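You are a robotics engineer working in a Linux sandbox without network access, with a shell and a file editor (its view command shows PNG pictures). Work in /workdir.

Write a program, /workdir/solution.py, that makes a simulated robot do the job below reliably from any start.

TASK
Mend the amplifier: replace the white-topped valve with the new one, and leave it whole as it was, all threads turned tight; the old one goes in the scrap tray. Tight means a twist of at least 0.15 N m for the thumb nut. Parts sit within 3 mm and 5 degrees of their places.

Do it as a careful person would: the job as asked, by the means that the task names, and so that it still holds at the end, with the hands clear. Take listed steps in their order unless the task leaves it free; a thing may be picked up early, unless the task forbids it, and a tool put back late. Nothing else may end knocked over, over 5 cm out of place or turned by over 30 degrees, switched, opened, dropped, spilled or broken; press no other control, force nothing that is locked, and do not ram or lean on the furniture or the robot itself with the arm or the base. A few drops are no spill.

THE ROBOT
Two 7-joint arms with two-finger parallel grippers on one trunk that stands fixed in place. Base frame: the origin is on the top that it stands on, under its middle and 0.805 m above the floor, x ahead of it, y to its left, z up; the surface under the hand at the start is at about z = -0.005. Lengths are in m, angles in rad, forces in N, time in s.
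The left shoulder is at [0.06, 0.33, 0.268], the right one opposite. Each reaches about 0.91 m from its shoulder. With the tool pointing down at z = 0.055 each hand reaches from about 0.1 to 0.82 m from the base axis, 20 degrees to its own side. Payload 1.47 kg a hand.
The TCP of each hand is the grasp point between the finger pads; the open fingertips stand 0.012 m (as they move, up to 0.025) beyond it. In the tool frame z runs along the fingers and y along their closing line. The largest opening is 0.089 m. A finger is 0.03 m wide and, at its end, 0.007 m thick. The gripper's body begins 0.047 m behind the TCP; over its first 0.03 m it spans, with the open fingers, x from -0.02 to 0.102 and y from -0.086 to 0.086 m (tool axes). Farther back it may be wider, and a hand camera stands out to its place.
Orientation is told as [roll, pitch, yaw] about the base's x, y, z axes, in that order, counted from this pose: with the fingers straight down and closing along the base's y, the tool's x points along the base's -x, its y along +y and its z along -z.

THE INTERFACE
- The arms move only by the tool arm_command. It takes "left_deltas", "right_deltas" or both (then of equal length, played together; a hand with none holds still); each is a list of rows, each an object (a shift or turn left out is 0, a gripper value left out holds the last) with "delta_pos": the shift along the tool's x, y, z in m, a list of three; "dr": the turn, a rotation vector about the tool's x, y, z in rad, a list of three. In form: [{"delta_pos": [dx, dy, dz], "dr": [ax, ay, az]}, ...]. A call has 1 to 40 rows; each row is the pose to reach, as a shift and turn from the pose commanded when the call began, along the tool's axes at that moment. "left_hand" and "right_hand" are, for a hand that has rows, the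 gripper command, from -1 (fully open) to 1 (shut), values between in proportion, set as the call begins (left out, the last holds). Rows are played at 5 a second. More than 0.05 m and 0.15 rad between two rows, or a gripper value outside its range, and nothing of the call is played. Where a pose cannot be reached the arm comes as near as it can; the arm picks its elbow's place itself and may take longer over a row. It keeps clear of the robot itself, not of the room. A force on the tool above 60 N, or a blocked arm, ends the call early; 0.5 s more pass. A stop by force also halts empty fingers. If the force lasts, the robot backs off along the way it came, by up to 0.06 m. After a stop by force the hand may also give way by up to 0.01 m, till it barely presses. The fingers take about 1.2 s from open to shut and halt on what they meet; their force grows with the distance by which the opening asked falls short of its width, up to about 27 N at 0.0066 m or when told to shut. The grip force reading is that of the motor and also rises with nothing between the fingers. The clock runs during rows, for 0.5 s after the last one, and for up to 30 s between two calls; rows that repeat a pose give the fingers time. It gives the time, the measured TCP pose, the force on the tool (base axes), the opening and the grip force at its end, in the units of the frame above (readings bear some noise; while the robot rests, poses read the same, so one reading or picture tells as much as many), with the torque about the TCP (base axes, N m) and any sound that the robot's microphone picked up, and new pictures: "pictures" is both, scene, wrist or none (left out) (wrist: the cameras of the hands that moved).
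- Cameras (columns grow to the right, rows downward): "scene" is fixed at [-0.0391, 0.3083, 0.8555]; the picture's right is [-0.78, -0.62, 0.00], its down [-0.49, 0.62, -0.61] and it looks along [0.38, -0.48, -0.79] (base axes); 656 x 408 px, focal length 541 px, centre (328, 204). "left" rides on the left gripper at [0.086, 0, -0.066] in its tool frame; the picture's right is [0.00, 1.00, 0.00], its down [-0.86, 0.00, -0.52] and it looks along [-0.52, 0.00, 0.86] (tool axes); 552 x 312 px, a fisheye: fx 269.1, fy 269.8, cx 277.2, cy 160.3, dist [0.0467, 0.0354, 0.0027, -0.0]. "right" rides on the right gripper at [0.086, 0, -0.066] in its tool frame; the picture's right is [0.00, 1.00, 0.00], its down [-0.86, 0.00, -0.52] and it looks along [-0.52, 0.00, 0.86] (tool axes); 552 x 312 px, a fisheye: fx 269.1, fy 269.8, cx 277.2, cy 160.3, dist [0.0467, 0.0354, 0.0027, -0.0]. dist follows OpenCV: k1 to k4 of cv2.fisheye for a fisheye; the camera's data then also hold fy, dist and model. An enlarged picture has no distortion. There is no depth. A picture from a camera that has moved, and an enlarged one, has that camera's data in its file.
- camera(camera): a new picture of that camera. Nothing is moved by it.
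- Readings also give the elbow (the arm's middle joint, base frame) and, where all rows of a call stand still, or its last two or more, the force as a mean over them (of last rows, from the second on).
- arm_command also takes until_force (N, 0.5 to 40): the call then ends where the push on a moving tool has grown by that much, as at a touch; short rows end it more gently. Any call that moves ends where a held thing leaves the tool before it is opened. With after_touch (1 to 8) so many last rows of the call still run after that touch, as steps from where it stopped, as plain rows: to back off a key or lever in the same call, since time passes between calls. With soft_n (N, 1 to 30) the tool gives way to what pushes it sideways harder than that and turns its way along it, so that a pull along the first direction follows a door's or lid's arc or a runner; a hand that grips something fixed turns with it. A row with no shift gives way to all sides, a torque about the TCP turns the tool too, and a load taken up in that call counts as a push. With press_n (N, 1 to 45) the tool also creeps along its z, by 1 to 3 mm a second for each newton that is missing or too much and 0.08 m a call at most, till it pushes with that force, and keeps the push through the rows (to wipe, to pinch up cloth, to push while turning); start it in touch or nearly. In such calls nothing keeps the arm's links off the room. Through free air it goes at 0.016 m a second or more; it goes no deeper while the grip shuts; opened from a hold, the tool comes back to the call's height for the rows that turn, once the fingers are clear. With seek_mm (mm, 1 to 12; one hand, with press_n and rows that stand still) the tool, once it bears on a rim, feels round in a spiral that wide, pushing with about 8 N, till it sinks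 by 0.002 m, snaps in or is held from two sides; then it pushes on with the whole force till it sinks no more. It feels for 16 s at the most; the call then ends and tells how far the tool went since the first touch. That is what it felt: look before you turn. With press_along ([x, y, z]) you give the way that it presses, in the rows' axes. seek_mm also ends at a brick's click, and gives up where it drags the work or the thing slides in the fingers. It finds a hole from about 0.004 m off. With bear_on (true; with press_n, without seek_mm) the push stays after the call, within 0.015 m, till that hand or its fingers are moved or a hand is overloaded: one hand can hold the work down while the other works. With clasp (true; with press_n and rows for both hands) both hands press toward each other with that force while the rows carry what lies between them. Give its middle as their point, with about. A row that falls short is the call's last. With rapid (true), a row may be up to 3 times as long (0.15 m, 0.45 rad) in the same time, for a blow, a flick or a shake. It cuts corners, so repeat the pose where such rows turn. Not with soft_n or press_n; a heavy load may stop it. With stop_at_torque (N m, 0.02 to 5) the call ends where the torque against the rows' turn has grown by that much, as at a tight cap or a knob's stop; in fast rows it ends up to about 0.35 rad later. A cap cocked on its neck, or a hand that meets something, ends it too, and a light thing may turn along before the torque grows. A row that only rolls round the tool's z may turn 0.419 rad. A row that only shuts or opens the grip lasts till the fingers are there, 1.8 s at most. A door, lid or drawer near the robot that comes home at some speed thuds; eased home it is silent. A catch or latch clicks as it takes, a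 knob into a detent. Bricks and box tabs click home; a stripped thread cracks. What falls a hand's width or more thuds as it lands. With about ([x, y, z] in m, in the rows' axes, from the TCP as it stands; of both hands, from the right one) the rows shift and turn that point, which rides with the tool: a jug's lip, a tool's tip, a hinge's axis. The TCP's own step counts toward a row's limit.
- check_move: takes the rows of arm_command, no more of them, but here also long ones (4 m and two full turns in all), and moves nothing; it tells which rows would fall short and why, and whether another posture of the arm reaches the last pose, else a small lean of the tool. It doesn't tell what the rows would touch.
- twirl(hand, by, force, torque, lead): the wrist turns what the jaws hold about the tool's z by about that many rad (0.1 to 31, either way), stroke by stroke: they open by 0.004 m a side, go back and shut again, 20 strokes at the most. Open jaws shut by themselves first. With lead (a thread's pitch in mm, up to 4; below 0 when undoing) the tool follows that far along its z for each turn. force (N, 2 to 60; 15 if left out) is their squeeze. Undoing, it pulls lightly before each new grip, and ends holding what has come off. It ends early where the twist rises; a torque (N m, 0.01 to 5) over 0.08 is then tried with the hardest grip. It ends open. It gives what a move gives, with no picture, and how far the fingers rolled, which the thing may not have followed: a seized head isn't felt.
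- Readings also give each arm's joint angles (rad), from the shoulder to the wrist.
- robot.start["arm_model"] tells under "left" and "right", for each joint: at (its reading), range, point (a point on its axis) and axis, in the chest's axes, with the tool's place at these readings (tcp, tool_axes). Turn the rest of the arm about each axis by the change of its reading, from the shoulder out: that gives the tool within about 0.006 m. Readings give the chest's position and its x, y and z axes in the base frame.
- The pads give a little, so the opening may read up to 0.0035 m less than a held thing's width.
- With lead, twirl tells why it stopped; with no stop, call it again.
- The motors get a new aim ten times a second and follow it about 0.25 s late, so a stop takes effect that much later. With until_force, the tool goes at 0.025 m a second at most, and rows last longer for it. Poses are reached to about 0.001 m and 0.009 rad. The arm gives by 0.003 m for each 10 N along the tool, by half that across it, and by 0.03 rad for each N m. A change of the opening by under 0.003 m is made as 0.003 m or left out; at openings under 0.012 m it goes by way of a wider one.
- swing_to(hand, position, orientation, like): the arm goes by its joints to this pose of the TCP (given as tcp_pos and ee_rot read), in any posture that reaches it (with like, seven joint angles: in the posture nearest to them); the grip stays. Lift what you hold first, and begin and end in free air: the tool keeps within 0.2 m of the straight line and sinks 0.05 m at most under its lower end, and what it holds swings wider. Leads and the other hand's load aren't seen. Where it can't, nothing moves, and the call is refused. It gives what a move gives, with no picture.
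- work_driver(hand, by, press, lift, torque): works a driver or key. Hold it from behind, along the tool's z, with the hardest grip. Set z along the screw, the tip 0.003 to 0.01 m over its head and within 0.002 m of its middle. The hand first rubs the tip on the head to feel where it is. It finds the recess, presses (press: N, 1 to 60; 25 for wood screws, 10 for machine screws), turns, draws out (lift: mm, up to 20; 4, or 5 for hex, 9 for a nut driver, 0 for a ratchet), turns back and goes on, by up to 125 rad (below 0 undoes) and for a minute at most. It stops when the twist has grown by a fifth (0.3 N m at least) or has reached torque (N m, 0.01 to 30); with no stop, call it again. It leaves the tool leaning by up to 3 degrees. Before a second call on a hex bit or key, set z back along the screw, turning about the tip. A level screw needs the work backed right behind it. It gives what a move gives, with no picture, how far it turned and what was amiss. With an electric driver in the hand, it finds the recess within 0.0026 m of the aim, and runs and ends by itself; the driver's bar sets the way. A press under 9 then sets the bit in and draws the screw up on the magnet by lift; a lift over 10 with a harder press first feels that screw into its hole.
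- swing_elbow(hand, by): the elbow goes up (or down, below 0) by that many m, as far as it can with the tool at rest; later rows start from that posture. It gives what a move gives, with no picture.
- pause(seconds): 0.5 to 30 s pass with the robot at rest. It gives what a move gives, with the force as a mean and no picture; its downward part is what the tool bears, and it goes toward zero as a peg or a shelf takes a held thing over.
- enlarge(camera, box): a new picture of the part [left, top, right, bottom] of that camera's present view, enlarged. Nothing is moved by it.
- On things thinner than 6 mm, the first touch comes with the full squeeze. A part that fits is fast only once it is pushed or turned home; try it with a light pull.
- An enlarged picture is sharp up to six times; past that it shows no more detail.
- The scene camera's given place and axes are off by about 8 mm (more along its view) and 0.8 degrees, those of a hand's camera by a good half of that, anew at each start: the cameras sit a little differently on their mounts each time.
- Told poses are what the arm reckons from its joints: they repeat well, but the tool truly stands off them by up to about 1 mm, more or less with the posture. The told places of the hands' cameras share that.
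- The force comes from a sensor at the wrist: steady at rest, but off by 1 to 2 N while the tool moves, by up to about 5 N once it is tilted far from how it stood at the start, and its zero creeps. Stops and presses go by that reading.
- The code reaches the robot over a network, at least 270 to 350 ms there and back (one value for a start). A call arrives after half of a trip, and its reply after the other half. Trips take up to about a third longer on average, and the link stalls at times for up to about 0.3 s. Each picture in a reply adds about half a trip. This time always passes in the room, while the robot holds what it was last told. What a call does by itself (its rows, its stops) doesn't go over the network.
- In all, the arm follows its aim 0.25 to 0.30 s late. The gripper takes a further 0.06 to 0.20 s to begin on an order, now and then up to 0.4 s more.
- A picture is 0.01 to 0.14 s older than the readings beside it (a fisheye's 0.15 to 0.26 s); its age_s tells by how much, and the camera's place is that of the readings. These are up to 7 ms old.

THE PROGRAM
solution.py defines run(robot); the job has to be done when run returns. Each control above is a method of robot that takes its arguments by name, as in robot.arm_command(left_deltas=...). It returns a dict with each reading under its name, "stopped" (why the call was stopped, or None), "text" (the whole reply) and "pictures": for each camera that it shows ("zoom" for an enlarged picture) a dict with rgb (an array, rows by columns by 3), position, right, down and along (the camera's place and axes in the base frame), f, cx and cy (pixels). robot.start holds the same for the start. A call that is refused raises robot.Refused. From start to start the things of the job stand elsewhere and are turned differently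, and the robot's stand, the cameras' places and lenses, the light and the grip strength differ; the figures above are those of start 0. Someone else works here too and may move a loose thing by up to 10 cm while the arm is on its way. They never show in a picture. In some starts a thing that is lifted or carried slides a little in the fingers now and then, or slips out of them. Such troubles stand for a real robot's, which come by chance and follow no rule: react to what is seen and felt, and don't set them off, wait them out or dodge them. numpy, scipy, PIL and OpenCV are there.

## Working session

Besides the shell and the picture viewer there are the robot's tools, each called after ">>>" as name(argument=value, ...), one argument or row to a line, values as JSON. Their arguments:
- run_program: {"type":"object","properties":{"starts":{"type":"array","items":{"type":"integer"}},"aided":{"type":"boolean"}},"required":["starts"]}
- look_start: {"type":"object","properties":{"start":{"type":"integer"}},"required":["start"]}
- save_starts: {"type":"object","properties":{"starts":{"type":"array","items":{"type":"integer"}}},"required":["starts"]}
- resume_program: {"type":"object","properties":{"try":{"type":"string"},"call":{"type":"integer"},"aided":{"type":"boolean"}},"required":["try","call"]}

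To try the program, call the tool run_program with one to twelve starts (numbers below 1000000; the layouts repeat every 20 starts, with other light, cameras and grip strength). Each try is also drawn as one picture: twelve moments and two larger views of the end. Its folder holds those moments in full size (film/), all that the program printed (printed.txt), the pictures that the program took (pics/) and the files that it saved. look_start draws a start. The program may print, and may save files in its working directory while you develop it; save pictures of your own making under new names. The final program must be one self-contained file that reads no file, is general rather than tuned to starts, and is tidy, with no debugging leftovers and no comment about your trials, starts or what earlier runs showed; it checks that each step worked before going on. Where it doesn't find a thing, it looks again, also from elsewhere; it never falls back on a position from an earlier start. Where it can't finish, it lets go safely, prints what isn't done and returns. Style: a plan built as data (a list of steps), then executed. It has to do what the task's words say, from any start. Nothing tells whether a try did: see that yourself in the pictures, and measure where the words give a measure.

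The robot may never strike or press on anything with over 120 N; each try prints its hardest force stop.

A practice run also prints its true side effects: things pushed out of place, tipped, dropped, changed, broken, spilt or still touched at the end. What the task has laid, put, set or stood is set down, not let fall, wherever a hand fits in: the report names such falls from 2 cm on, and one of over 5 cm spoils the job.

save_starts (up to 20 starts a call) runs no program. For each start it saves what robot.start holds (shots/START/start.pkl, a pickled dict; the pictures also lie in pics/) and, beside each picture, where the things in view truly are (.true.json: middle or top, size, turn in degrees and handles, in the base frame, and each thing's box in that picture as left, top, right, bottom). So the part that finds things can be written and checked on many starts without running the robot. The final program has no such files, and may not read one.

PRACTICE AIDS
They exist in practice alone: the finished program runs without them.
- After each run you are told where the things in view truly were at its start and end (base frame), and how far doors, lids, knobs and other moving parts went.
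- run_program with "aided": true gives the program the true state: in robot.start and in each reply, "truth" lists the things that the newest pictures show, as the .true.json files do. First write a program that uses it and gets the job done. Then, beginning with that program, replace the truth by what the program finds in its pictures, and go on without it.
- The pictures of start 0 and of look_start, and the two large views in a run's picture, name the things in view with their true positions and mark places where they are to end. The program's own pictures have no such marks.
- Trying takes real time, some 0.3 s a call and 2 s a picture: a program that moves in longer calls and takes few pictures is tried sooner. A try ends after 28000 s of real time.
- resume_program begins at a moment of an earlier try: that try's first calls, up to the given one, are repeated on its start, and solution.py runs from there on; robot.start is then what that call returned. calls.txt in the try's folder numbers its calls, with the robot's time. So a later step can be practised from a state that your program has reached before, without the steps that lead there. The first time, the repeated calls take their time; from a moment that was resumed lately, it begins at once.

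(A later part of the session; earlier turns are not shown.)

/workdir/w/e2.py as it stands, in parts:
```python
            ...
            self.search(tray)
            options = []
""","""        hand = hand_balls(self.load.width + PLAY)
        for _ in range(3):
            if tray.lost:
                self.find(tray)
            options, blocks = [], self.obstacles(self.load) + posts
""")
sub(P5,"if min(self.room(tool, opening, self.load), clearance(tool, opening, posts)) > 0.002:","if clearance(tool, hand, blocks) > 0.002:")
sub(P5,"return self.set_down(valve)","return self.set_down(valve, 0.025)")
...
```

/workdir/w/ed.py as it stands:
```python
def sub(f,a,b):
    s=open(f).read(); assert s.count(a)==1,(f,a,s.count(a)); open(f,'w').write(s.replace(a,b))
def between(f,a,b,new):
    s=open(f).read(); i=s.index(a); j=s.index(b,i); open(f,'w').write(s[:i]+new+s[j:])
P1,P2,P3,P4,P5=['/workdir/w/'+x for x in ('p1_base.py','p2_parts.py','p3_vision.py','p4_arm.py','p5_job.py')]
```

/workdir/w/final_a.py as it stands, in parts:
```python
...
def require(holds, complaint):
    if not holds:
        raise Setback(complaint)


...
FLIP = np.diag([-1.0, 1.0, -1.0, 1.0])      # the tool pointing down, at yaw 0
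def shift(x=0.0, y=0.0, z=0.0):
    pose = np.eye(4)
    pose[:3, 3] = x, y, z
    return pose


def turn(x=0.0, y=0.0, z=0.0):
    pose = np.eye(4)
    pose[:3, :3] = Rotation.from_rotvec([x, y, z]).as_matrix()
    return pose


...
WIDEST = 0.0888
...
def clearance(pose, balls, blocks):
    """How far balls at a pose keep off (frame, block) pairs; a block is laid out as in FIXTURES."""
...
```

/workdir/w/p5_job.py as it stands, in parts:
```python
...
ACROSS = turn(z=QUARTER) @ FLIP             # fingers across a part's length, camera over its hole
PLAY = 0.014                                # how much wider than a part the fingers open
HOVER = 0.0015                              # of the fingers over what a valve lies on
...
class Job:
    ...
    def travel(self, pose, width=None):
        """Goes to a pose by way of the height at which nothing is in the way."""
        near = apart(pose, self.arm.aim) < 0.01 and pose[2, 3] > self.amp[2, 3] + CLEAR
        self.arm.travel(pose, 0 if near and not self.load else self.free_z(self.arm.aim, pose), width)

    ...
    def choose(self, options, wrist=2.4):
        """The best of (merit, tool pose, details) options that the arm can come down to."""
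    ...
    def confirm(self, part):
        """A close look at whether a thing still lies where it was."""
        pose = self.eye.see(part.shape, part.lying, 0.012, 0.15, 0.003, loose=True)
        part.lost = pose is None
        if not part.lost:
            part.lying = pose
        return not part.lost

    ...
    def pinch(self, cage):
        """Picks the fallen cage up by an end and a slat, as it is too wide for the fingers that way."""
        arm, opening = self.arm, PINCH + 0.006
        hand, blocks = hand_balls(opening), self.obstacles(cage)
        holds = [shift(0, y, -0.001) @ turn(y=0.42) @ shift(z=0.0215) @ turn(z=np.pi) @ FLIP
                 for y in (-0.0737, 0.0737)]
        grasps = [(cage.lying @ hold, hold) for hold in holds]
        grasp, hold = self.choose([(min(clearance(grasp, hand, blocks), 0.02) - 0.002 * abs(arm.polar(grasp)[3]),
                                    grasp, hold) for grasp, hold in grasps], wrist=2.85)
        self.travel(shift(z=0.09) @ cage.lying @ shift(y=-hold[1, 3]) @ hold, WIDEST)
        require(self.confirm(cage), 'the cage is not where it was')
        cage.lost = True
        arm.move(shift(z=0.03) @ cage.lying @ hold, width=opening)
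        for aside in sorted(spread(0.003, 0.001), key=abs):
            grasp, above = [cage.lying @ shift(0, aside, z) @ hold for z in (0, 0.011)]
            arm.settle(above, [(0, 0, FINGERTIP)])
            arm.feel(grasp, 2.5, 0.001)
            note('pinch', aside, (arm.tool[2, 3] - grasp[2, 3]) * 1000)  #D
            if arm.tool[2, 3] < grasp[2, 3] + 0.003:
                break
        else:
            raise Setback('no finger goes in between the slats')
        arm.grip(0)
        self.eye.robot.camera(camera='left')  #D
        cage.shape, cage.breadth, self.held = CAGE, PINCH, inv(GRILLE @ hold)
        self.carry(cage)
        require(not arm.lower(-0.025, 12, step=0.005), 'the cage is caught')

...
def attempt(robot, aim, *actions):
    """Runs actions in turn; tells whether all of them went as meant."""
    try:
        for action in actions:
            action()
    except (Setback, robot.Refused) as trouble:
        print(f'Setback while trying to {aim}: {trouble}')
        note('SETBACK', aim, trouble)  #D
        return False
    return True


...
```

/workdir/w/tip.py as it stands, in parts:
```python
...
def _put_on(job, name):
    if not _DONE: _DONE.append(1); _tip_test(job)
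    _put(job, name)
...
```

```bash
cd /workdir && grep -v "^\[[0-9 .]*\]    \. " runs/040_start265/notes.txt | grep -v "check every" | cut -c1-150 | head -70
```

```text
[405 0] ===== put the cage on
[406 0] chose 0.0184 [ 0.4786  0.9035  0.0778 -1.0045  0.     -0.    ]
[410 888.7] see (0.027, 0.097) 1.0 [-0.74 -0.16  0.02] [ 2. -5.  0.] [0.3563 0.7053 0.0808]
[432 932.8] TIPPED 1
[433 932.8] DROP cage amp frame [0.003 0.562 0.019] -2.0 tilt 90 [-0.009, 0.045]
[435 938.3] see (0.027, 0.097) 0.4173 [ 0.69 -0.23 -1.13] [-0.  0.  1.] [0.308  0.1369 0.1323]
[437 944.0] search cage 0 0.7002 [0.3698 0.6969 0.0534]
[439 944.0] see (0.0455, 0.097) 0.9939 [-0.3   3.19 -9.44] [-4. -3. -3.] [0.3674 0.6974 0.044 ]
[440 944.0] chose 0.019 [ 0.4449  1.0172  0.0624  0.5198 -0.417   0.0104]
[442 960.7] see (0.0455, 0.097) 0.8341 [-2.8  -0.09 -2.03] [-3.  7.  6.] [0.3674 0.6946 0.0419]
[451 977.6] pinch 0.0 0.1806
[455 982.1] chose 0.006 [ 0.4014  0.9975  0.0447  0.4709  1.1448 -0.1176]
[466 1011.8] STOOD
[467 1011.8] DROP cage amp frame [-0.012  0.569  0.037] -5.0 tilt 0 [-0.009, 0.081]
[468 1011.8] chose 0.0184 [ 0.4777  0.9032  0.0784 -1.0056  0.      0.    ]
[472 1018.6] see (0.027, 0.097) 0.107 [10.53 14.29 -2.47] [  18.  -16. -113.] [0.3426 0.7172 0.0789]
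[472 1018.6] SETBACK test the cage is not where it was
[478 1031.4] search cage 0 0.3022 [0.3225 0.8589 0.0534]
[478 1031.4] search cage 0 0.6298 [0.2704 0.7336 0.0904]
[480 1031.4] see (0.027, 0.097) 1.0 [ 0.08  9.11 -9.45] [-2. -5. -6.] [0.2614 0.7354 0.0809]
[481 1031.4] chose 0.0184 [ 0.4526  1.1095  0.0779 -1.2183  0.0049 -0.0029]
[485 1046.9] see (0.027, 0.097) 1.0 [-0.7  -0.05 -0.28] [ 3. -3.  1.] [0.2614 0.7347 0.0807]
[507 1091.8] TIPPED -1
[508 1091.8] DROP cage amp frame [0.007 0.535 0.019] -11.0 tilt 90 [-0.009, 0.045]
[510 1097.3] see (0.027, 0.097) 0.4043 [ 2.46 -0.21 -0.75] [  0.  -0. -13.] [0.3098 0.1367 0.1326]
[512 1103.0] search cage 0 0.6657 [0.3705 0.6704 0.0534]
[514 1103.0] see (0.0455, 0.097) 0.9724 [  0.11  -2.46 -10.02] [-0.  5. -6.] [0.3687 0.6699 0.0434]
[515 1103.0] chose 0.0151 [ 0.4943  0.6961  0.062  -2.4604  0.4173 -0.0816]
[517 1120.1] see (0.0455, 0.097) 0.8281 [0.28 0.43 0.05] [ 6. -6. -3.] [0.369  0.6695 0.0434]
[522 1131.8] pinch 0.0 -0.8179
[526 1136.4] chose 0.006 [ 0.4014  0.9975  0.0447  0.4709  1.1448 -0.1176]
[537 1170.1] STOOD
[538 1170.1] DROP cage amp frame [-0.011  0.57   0.037] 174.0 tilt 0 [-0.009, 0.081]
[539 1170.1] chose 0.0184 [ 0.4777  0.9032  0.0784 -1.0056  0.      0.    ]
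[543 1176.9] see (0.027, 0.097) 0.9955 [-0.57  1.35 -0.81] [ 2. -4.  1.] [0.3543 0.7048 0.0806]
[561 1219.2] TIPPED 1
[562 1219.2] DROP cage amp frame [-0.008  0.504  0.019] 118.0 tilt 90 [-0.009, 0.045]
[564 1224.6] see (0.027, 0.097) 0.4395 [ 1.78  0.04 -2.42] [ 0. -0. -1.] [0.3092 0.137  0.131 ]
[566 1230.2] search cage 0 0.619 [0.3501 0.6405 0.0534]
[568 1230.2] see (0.0455, 0.097) 0.9778 [-1.55  2.19 -9.71] [ 2. -3. -2.] [0.3505 0.6398 0.0437]
[569 1230.2] chose 0.0191 [ 0.4611  0.9634  0.0625 -0.4677 -0.1969  0.368 ]
[571 1245.4] see (0.0455, 0.097) 0.8742 [-1.12 -0.65 -0.2 ] [ 5. -0. -4.] [0.3499 0.6387 0.0435]
[581 1263.6] pinch 0.0 0.2367
[585 1268.1] chose 0.006 [ 0.4014  0.9975  0.0447  0.4709  1.1448 -0.1176]
[596 1299.2] STOOD
[597 1299.2] DROP cage amp frame [-0.012  0.57   0.037] 174.0 tilt 0 [-0.009, 0.081]
[598 1299.2] chose 0.0184 [ 0.4777  0.9032  0.0784 -1.0056  0.      0.    ]
[602 1306.0] see (0.027, 0.097) 1.0 [ 0.12  2.16 -0.69] [ 2. -2.  1.] [0.3536 0.7056 0.0807]
[621 1347.3] TIPPED -1
[622 1347.3] DROP cage amp frame [-0.004  0.474  0.019] 165.0 tilt 90 [-0.009, 0.045]
[624 1352.7] see (0.027, 0.097) 0.4308 [1.92 0.09 1.37] [ 0. -0. -2.] [0.3093 0.1371 0.1348]
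[626 1358.0] search cage 0 0.6858 [0.3543 0.6104 0.0534]
[628 1358.0] see (0.0455, 0.097) 0.9785 [  0.18  -2.48 -10.14] [-0.  2. -1.] [0.3524 0.6099 0.0433]
[629 1358.0] chose 0.0151 [ 0.4408  0.6097  0.0618 -2.4399  0.4084 -0.1079]
[631 1374.7] see (0.0455, 0.097) 0.8126 [0.37 0.54 0.46] [ 6. -1. -3.] [0.3529 0.6094 0.0437]
[635 1384.8] pinch 0.0 0.0477
[639 1389.5] chose 0.006 [ 0.4014  0.9975  0.0447  0.4709  1.1448 -0.1176]
[649 1417.6] chose 0.0184 [ 0.4777  0.9032  0.0784 -1.0056  0.      0.    ]
[653 1427.4] see (0.027, 0.097) 0.9727 [-0.35  1.53 -0.76] [ 2. -3. -3.] [0.3542 0.705  0.0806]
[662 1448.6] SETBACK put the cage on what was held slipped out
[667 1457.3] see (0.027, 0.097) 0.4354 [ 0.97  0.66 -4.09] [ 0. -0. -0.] [0.3084 0.1377 0.1293]
[669 1462.0] search cage 0 0.3269 [0.3392 0.6055 0.0534]
[669 1462.0] search cage 0 0.6439 [0.349  0.5758 0.0904]
[671 1462.0] see (0.027, 0.097) 0.9848 [-0.02  6.55 -4.9 ] [-39.  20.  -0.] [0.3456 0.5823 0.0855]
[672 1462.0] chose 0.0182 [ 0.3809  0.7231  0.0825 -1.8208 -0.0436  0.0006]
[676 1477.5] see (0.027, 0.097) 0.9818 [-0.25 -0.62 -0.2 ] [-2. -3. -1.] [0.3457 0.5816 0.0853]
[690 1505.1] see (0.027, 0.097) 0.881 [-0.35  0.08  0.54] [ 6. -0.  0.] [0.3068 0.1371 0.2598]
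[692 1505.1] held cage [-0.29  0.17  0.2 ] [6. 1. 1.]
[698 1524.7] offer [0. 0. 0.] sunk 8.4055
[703 1531.6] see (0.005, 0.005) 0.8704 [ 0.07 -0.34 -0.  ] [-0. -0. -0.] [0.3158 0.2184 0.1444]
```

```bash
cd /workdir/runs/040_start265 && python3 - <<'E'
import glob,cv2,numpy as np
fs=[glob.glob(f'ov_{n:04d}*')[0] for n in (442,517,631)]
L=sorted(glob.glob('pics/*_left.png')); print(L)
fs+=L[1:3]+L[6:7]
ims=[]
for f in fs:
    im=cv2.imread(f); im=im if 'ov_' in f else (255*(im/255.)**0.6).astype(np.uint8); c=np.zeros((552 if 'ov_' in f else 312,552,3),np.uint8); c[:min(552,im.shape[0]),:im.shape[1]]=im[:552,:552]; ims.append(c)
cv2.imwrite('/workdir/w/a.png',np.vstack([np.hstack(ims[i:i+3]) for i in range(0,len(ims),3)]))
E
sed -n '/^\[517 /,/^\[537 /p' notes.txt | cut -c1-200
```

```text
['pics/488_left.png', 'pics/509_left.png', 'pics/517_left.png', 'pics/523_left.png', 'pics/566_left.png', 'pics/582_left.png', 'pics/591_left.png', 'pics/597_left.png', 'pics/622_left.png', 'pics/643_left.png', 'pics/652_left.png', 'pics/658_left.png', 'pics/684_left.png', 'pics/699_left.png', 'pics/707_left.png']
[517 1120.1] see (0.0455, 0.097) 0.8281 [0.28 0.43 0.05] [ 6. -6. -3.] [0.369  0.6695 0.0434]
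[518 1124.5]    . l [0.4395 0.6472 0.0924] e [ 0.   0.6 -0.1] [ 8.  4. -3.] w 0.0569 F [-0.4 -0.7  0.3] T [ 0.07 -0.04  0.01] q [ 1.3 -0.4 -1.9  2.3 -1.2  0.7 -1.5]  
[519 1125.9]    . l [0.4385 0.6472 0.0734] e [-0.9  0.6 -0.1] [ 8.  4. -3.] w 0.0569 F [-0.1 -0.6  0.4] T [ 0.05 -0.01  0.02] q [ 1.4 -0.5 -2.   2.3 -1.3  0.7 -1.4]  
[520 1127.2]    . l [0.4394 0.6475 0.0733] e [-0.6  1.2 -0.2] [ 5.  4. -5.] w 0.0569 F [-0.3 -0.8  0.3] T [ 0.09 -0.04  0.  ] q [ 1.4 -0.5 -2.   2.3 -1.3  0.7 -1.4]  
[521 1128.5]    . l [0.4397 0.6464 0.0733] e [-0.3  0.7 -0.2] [6. 4. 2.] w 0.0569 F [-0.3 -1.   0.5] T [ 0.12 -0.04  0.  ] q [ 1.4 -0.5 -2.   2.3 -1.3  0.7 -1.4]  
[522 1131.8]    . l [0.4394 0.6471 0.0617] e [-0.1  0.5 -0.8] [-1.  2.  6.] w 0.0569 F [-0.2 -0.9  0.1] T [ 0.12 -0.03  0.02] q [ 1.4 -0.5 -2.   2.3 -1.4  0.7 -1.4] {'until_force': 2.5} 
[522 1131.8] pinch 0.0 -0.8179
[523 1134.0]    . l [0.4388 0.647  0.0618] e [-0.7  0.4 -0.7] [ 5.  3. -0.] w 0.0504 F [ 0.3 -1.   0.4] T [ 0.07 -0.12 -0.01] q [ 1.4 -0.5 -2.   2.3 -1.4  0.7 -1.4]  
[525 1136.4]    . l [0.4391 0.6476 0.0871] e [-0.4  1.  -0.4] [ 5. -3. -1.] w 0.0504 F [-0.2 -0.9 -3.3] T [ 0.1  -0.27  0.01] q [ 1.3 -0.5 -2.   2.3 -1.3  0.7 -1.4] {'until_force': 12} 
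[526 1136.4] check every row is in reach
[526 1136.4] chose 0.006 [ 0.4014  0.9975  0.0447  0.4709  1.1448 -0.1176]
[527 1145.8]    . l [0.2768 0.6678 0.1688] e [-0.9  0.4  0.1] [ 1.  4. -2.] w 0.0504 F [-0.4 -1.3 -3. ] T [-0.14  0.29  0.03] q [ 0.1 -0.5 -0.8  2.9 -2.1  1.1  2.3]  
[528 1150.6]    . l [0.2769 0.6684 0.0747] e [-0.8  1.   0. ] [ 1.  5. -2.] w 0.0504 F [-0.3 -1.3 -2.9] T [-0.14  0.29  0.04] q [ 0.3  0.1 -0.9  2.8 -2.2  0.9  3. ] {'until_force': 6} 
[530 1153.3]    . l [0.2772 0.6678 0.0696] e [-0.5  0.4 -0.1] [1. 5. 0.] w 0.0504 F [-0.3 -1.1 -3.2] T [-0.11  0.29  0.02] q [ 0.3  0.2 -0.9  2.8 -2.2  0.9  3. ]  
[531 1157.2]    . l [0.277  0.668  0.0434] e [-0.7  0.6 13.7] [ 1. -1. -1.] w 0.0504 F [-0.2 -1.5 -2.2] T [-0.12  0.3   0.08] q [-0.4  0.2 -0.2  2.8 -2.3  1.   3.1] {'until_force': 3} ["stopped in row
[533 1159.6]    . l [0.2772 0.6682 0.0433] e [ 0.2  0.2 -0.1] [ 0. -0.  0.] w 0.054 F [-0.1 -1.3  0.5] T [0.   0.03 0.06] q [-0.4  0.2 -0.2  2.8 -2.3  1.   3.1]  
[534 1162.6]    . l [0.274  0.6407 0.0557] e [-0.2 -0.   0.1] [-0.  0. -0.] w 0.054 F [-0.1 -1.1  0.3] T [0.01 0.02 0.06] q [-0.4  0.1 -0.2  2.9 -2.2  1.   3. ]  
[535 1164.2]    . l [0.274  0.6407 0.0949] e [-0.2 -0.  -0.7] [-0.  0. -0.] w 0.054 F [-0.2 -1.2  0.3] T [0.01 0.02 0.05] q [-0.4 -0.1 -0.2  2.9 -2.1  1.   2.8]  
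[536 1170.1]    . l [0.3076 0.7034 0.2694] e [ 0.8 -0.2 -0. ] [3. 5. 3.] w 0.0887 F [-0.5 -0.6  0. ] T [ 0.1  -0.08 -0.01] q [ 0.1 -0.2 -1.   2.  -0.2  1.2 -0.7]  
[537 1170.1] STOOD
```

View /workdir/w/a.png

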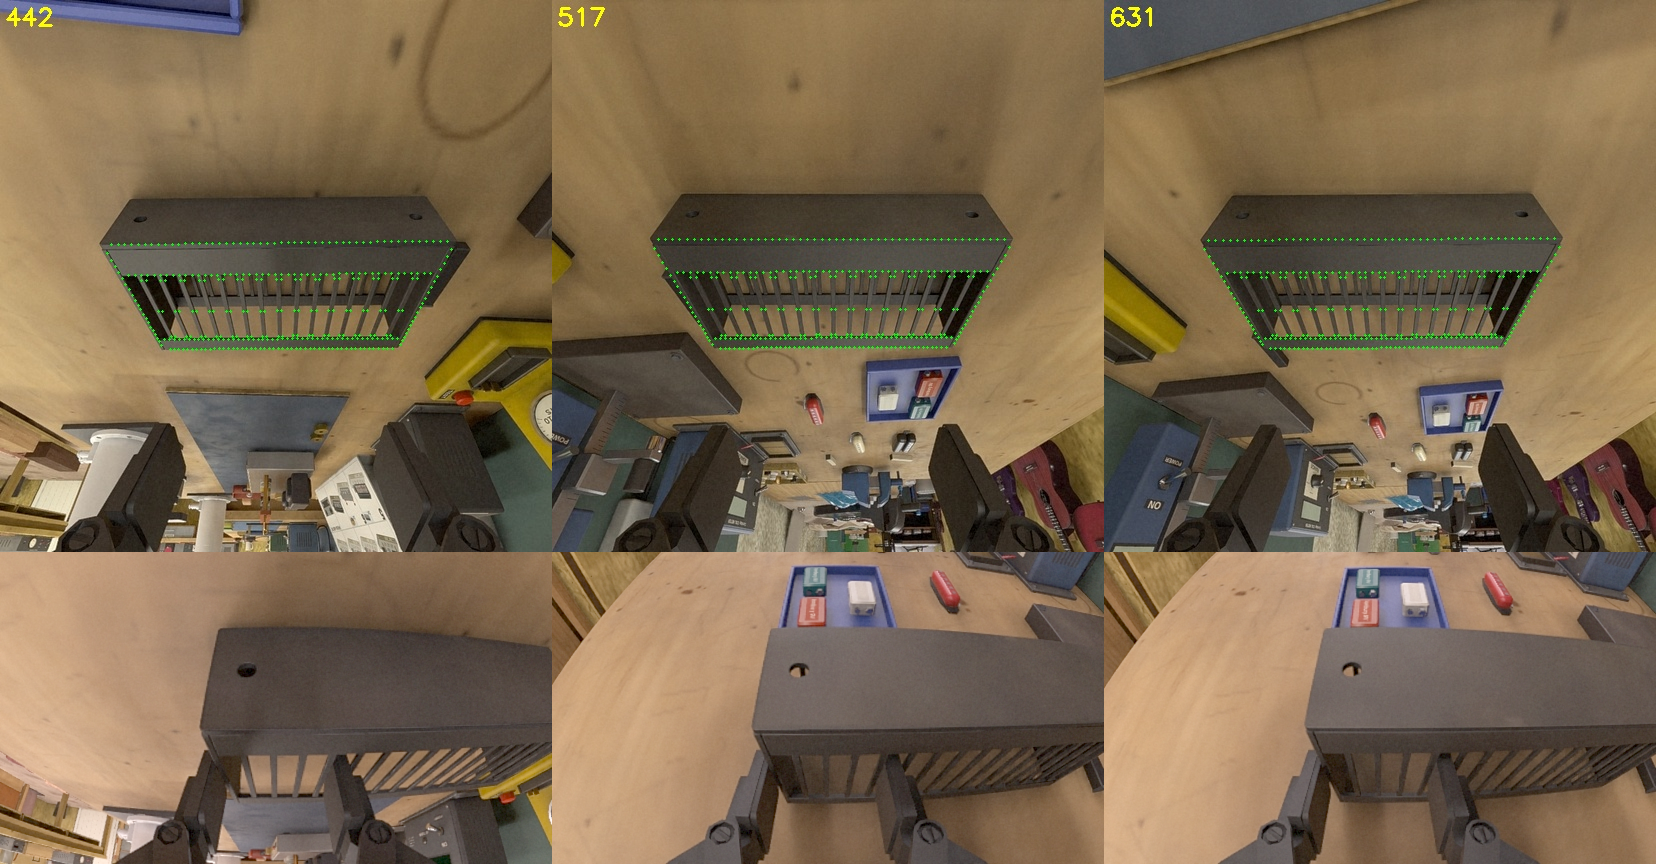

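```bash
cd /workdir/w && python3 - <<'E'
from ed import *
between(P5,"        holds = [shift(0, y, -0.001)","        require(self.confirm(cage)",'''        options = []
        for y in (-0.0737, 0.0737):
            hold = shift(0, y, -0.001) @ turn(y=0.42) @ shift(z=0.0215) @ ALONG
            grasp = cage.lying @ hold
            options.append((min(clearance(grasp, hand, blocks), 0.01) - 0.01 * y, grasp, hold))
        hold = self.choose(options, wrist=2.85)[1]
        self.travel(cage.lying @ shift(-0.07, 0, 0.08) @ ALONG, WIDEST)
''')
sub(P5,"PLAY = 0.014 ","ALONG = turn(z=np.pi) @ FLIP                # fingers closing along it\nPLAY = 0.014 ")
E
grep -h "DROP.*amp frame" ../runs/0[123]*/notes.txt | sed -E 's/^\[[0-9 .]*\] DROP //' | sed -E 's/ amp frame .* tilt/ tilt/; s/ \[.*//; s/(left|right) //' | sort | uniq -c | sort -k2,3 -k1nr | awk '{printf "%s %s %s %s; ", $1,$2,$3,$NF}'; echo; grep -h "Setback" ../runs/03[0-9]_*/printed.txt | sed 's/Setback while trying to //' | sort | uniq -c | sort -nr | head -30
```

```text
5 bar tilt 90; 1 bar tilt 0; 1 bar tilt 13; 1 bar tilt 175; 1 bar tilt 176; 1 bar tilt 180; 1 bar tilt 5; 1 bar tilt 87; 2 cage tilt 0; 13 nut tilt 0; 4 nut tilt 180; 1 nut tilt 90; 
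      8 take the cage off: what was held slipped out
      8 put the cage on: the cage is not to be seen
      5 put the old valve in the scrap tray: the left arm could not reach
      5 put the cage on: what was held slipped out
      5 experiment: what was held slipped out
      3 put the old valve in the scrap tray: the old valve is not where it was
      3 lay the new valve ready: the new valve is not where it was
      2 undo the right nut: what was held slipped out
      2 take the cage off: the cage is not where it was
      2 take the bar off: what was held slipped out
      2 put the cage on: the cage is not where it was
      1 undo the left nut: what was held slipped out
      1 take the hands clear: the left arm could not reach
      1 take the cage off: the cage is not to be seen
      1 take the cage off: the arm was stopped: stopped (left hand): the force on the tool passed its limit at 180 N (the readings are from after the stop); the commanded pose is now the measured one
      1 take the bar off: the bar slipped out
      1 set the right nut on: the right nut does not go on
      1 set the left nut on: what was held slipped out
      1 put the bar on: the bar is not where it was
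      1 put the bar on: the bar is not home
      1 put the bar on: the bar caught
      1 plug the new valve in: the socket was not felt
      1 plug the new valve in: the new valve is not where it was
      1 lay the new valve ready: the fingers met something
      1 flip test: the right nut is not where it was
      1 flip test: the bar is not where it was
```

```bash
cd /workdir/w && python3 build.py && sed 's/if not _DONE:/if not _DONE and job.amp[1, 3] < 0.03:/' tip.py >> ../solution.py && tail -5 ../solution.py
```

```text
1665 lines
_put = Job.put_on; _DONE = []
def _put_on(job, name):
    if not _DONE and job.amp[1, 3] < 0.03: _DONE.append(1); _tip_test(job)
    _put(job, name)
PLAN[12] = ('put the cage on', _put_on, 'cage')
```

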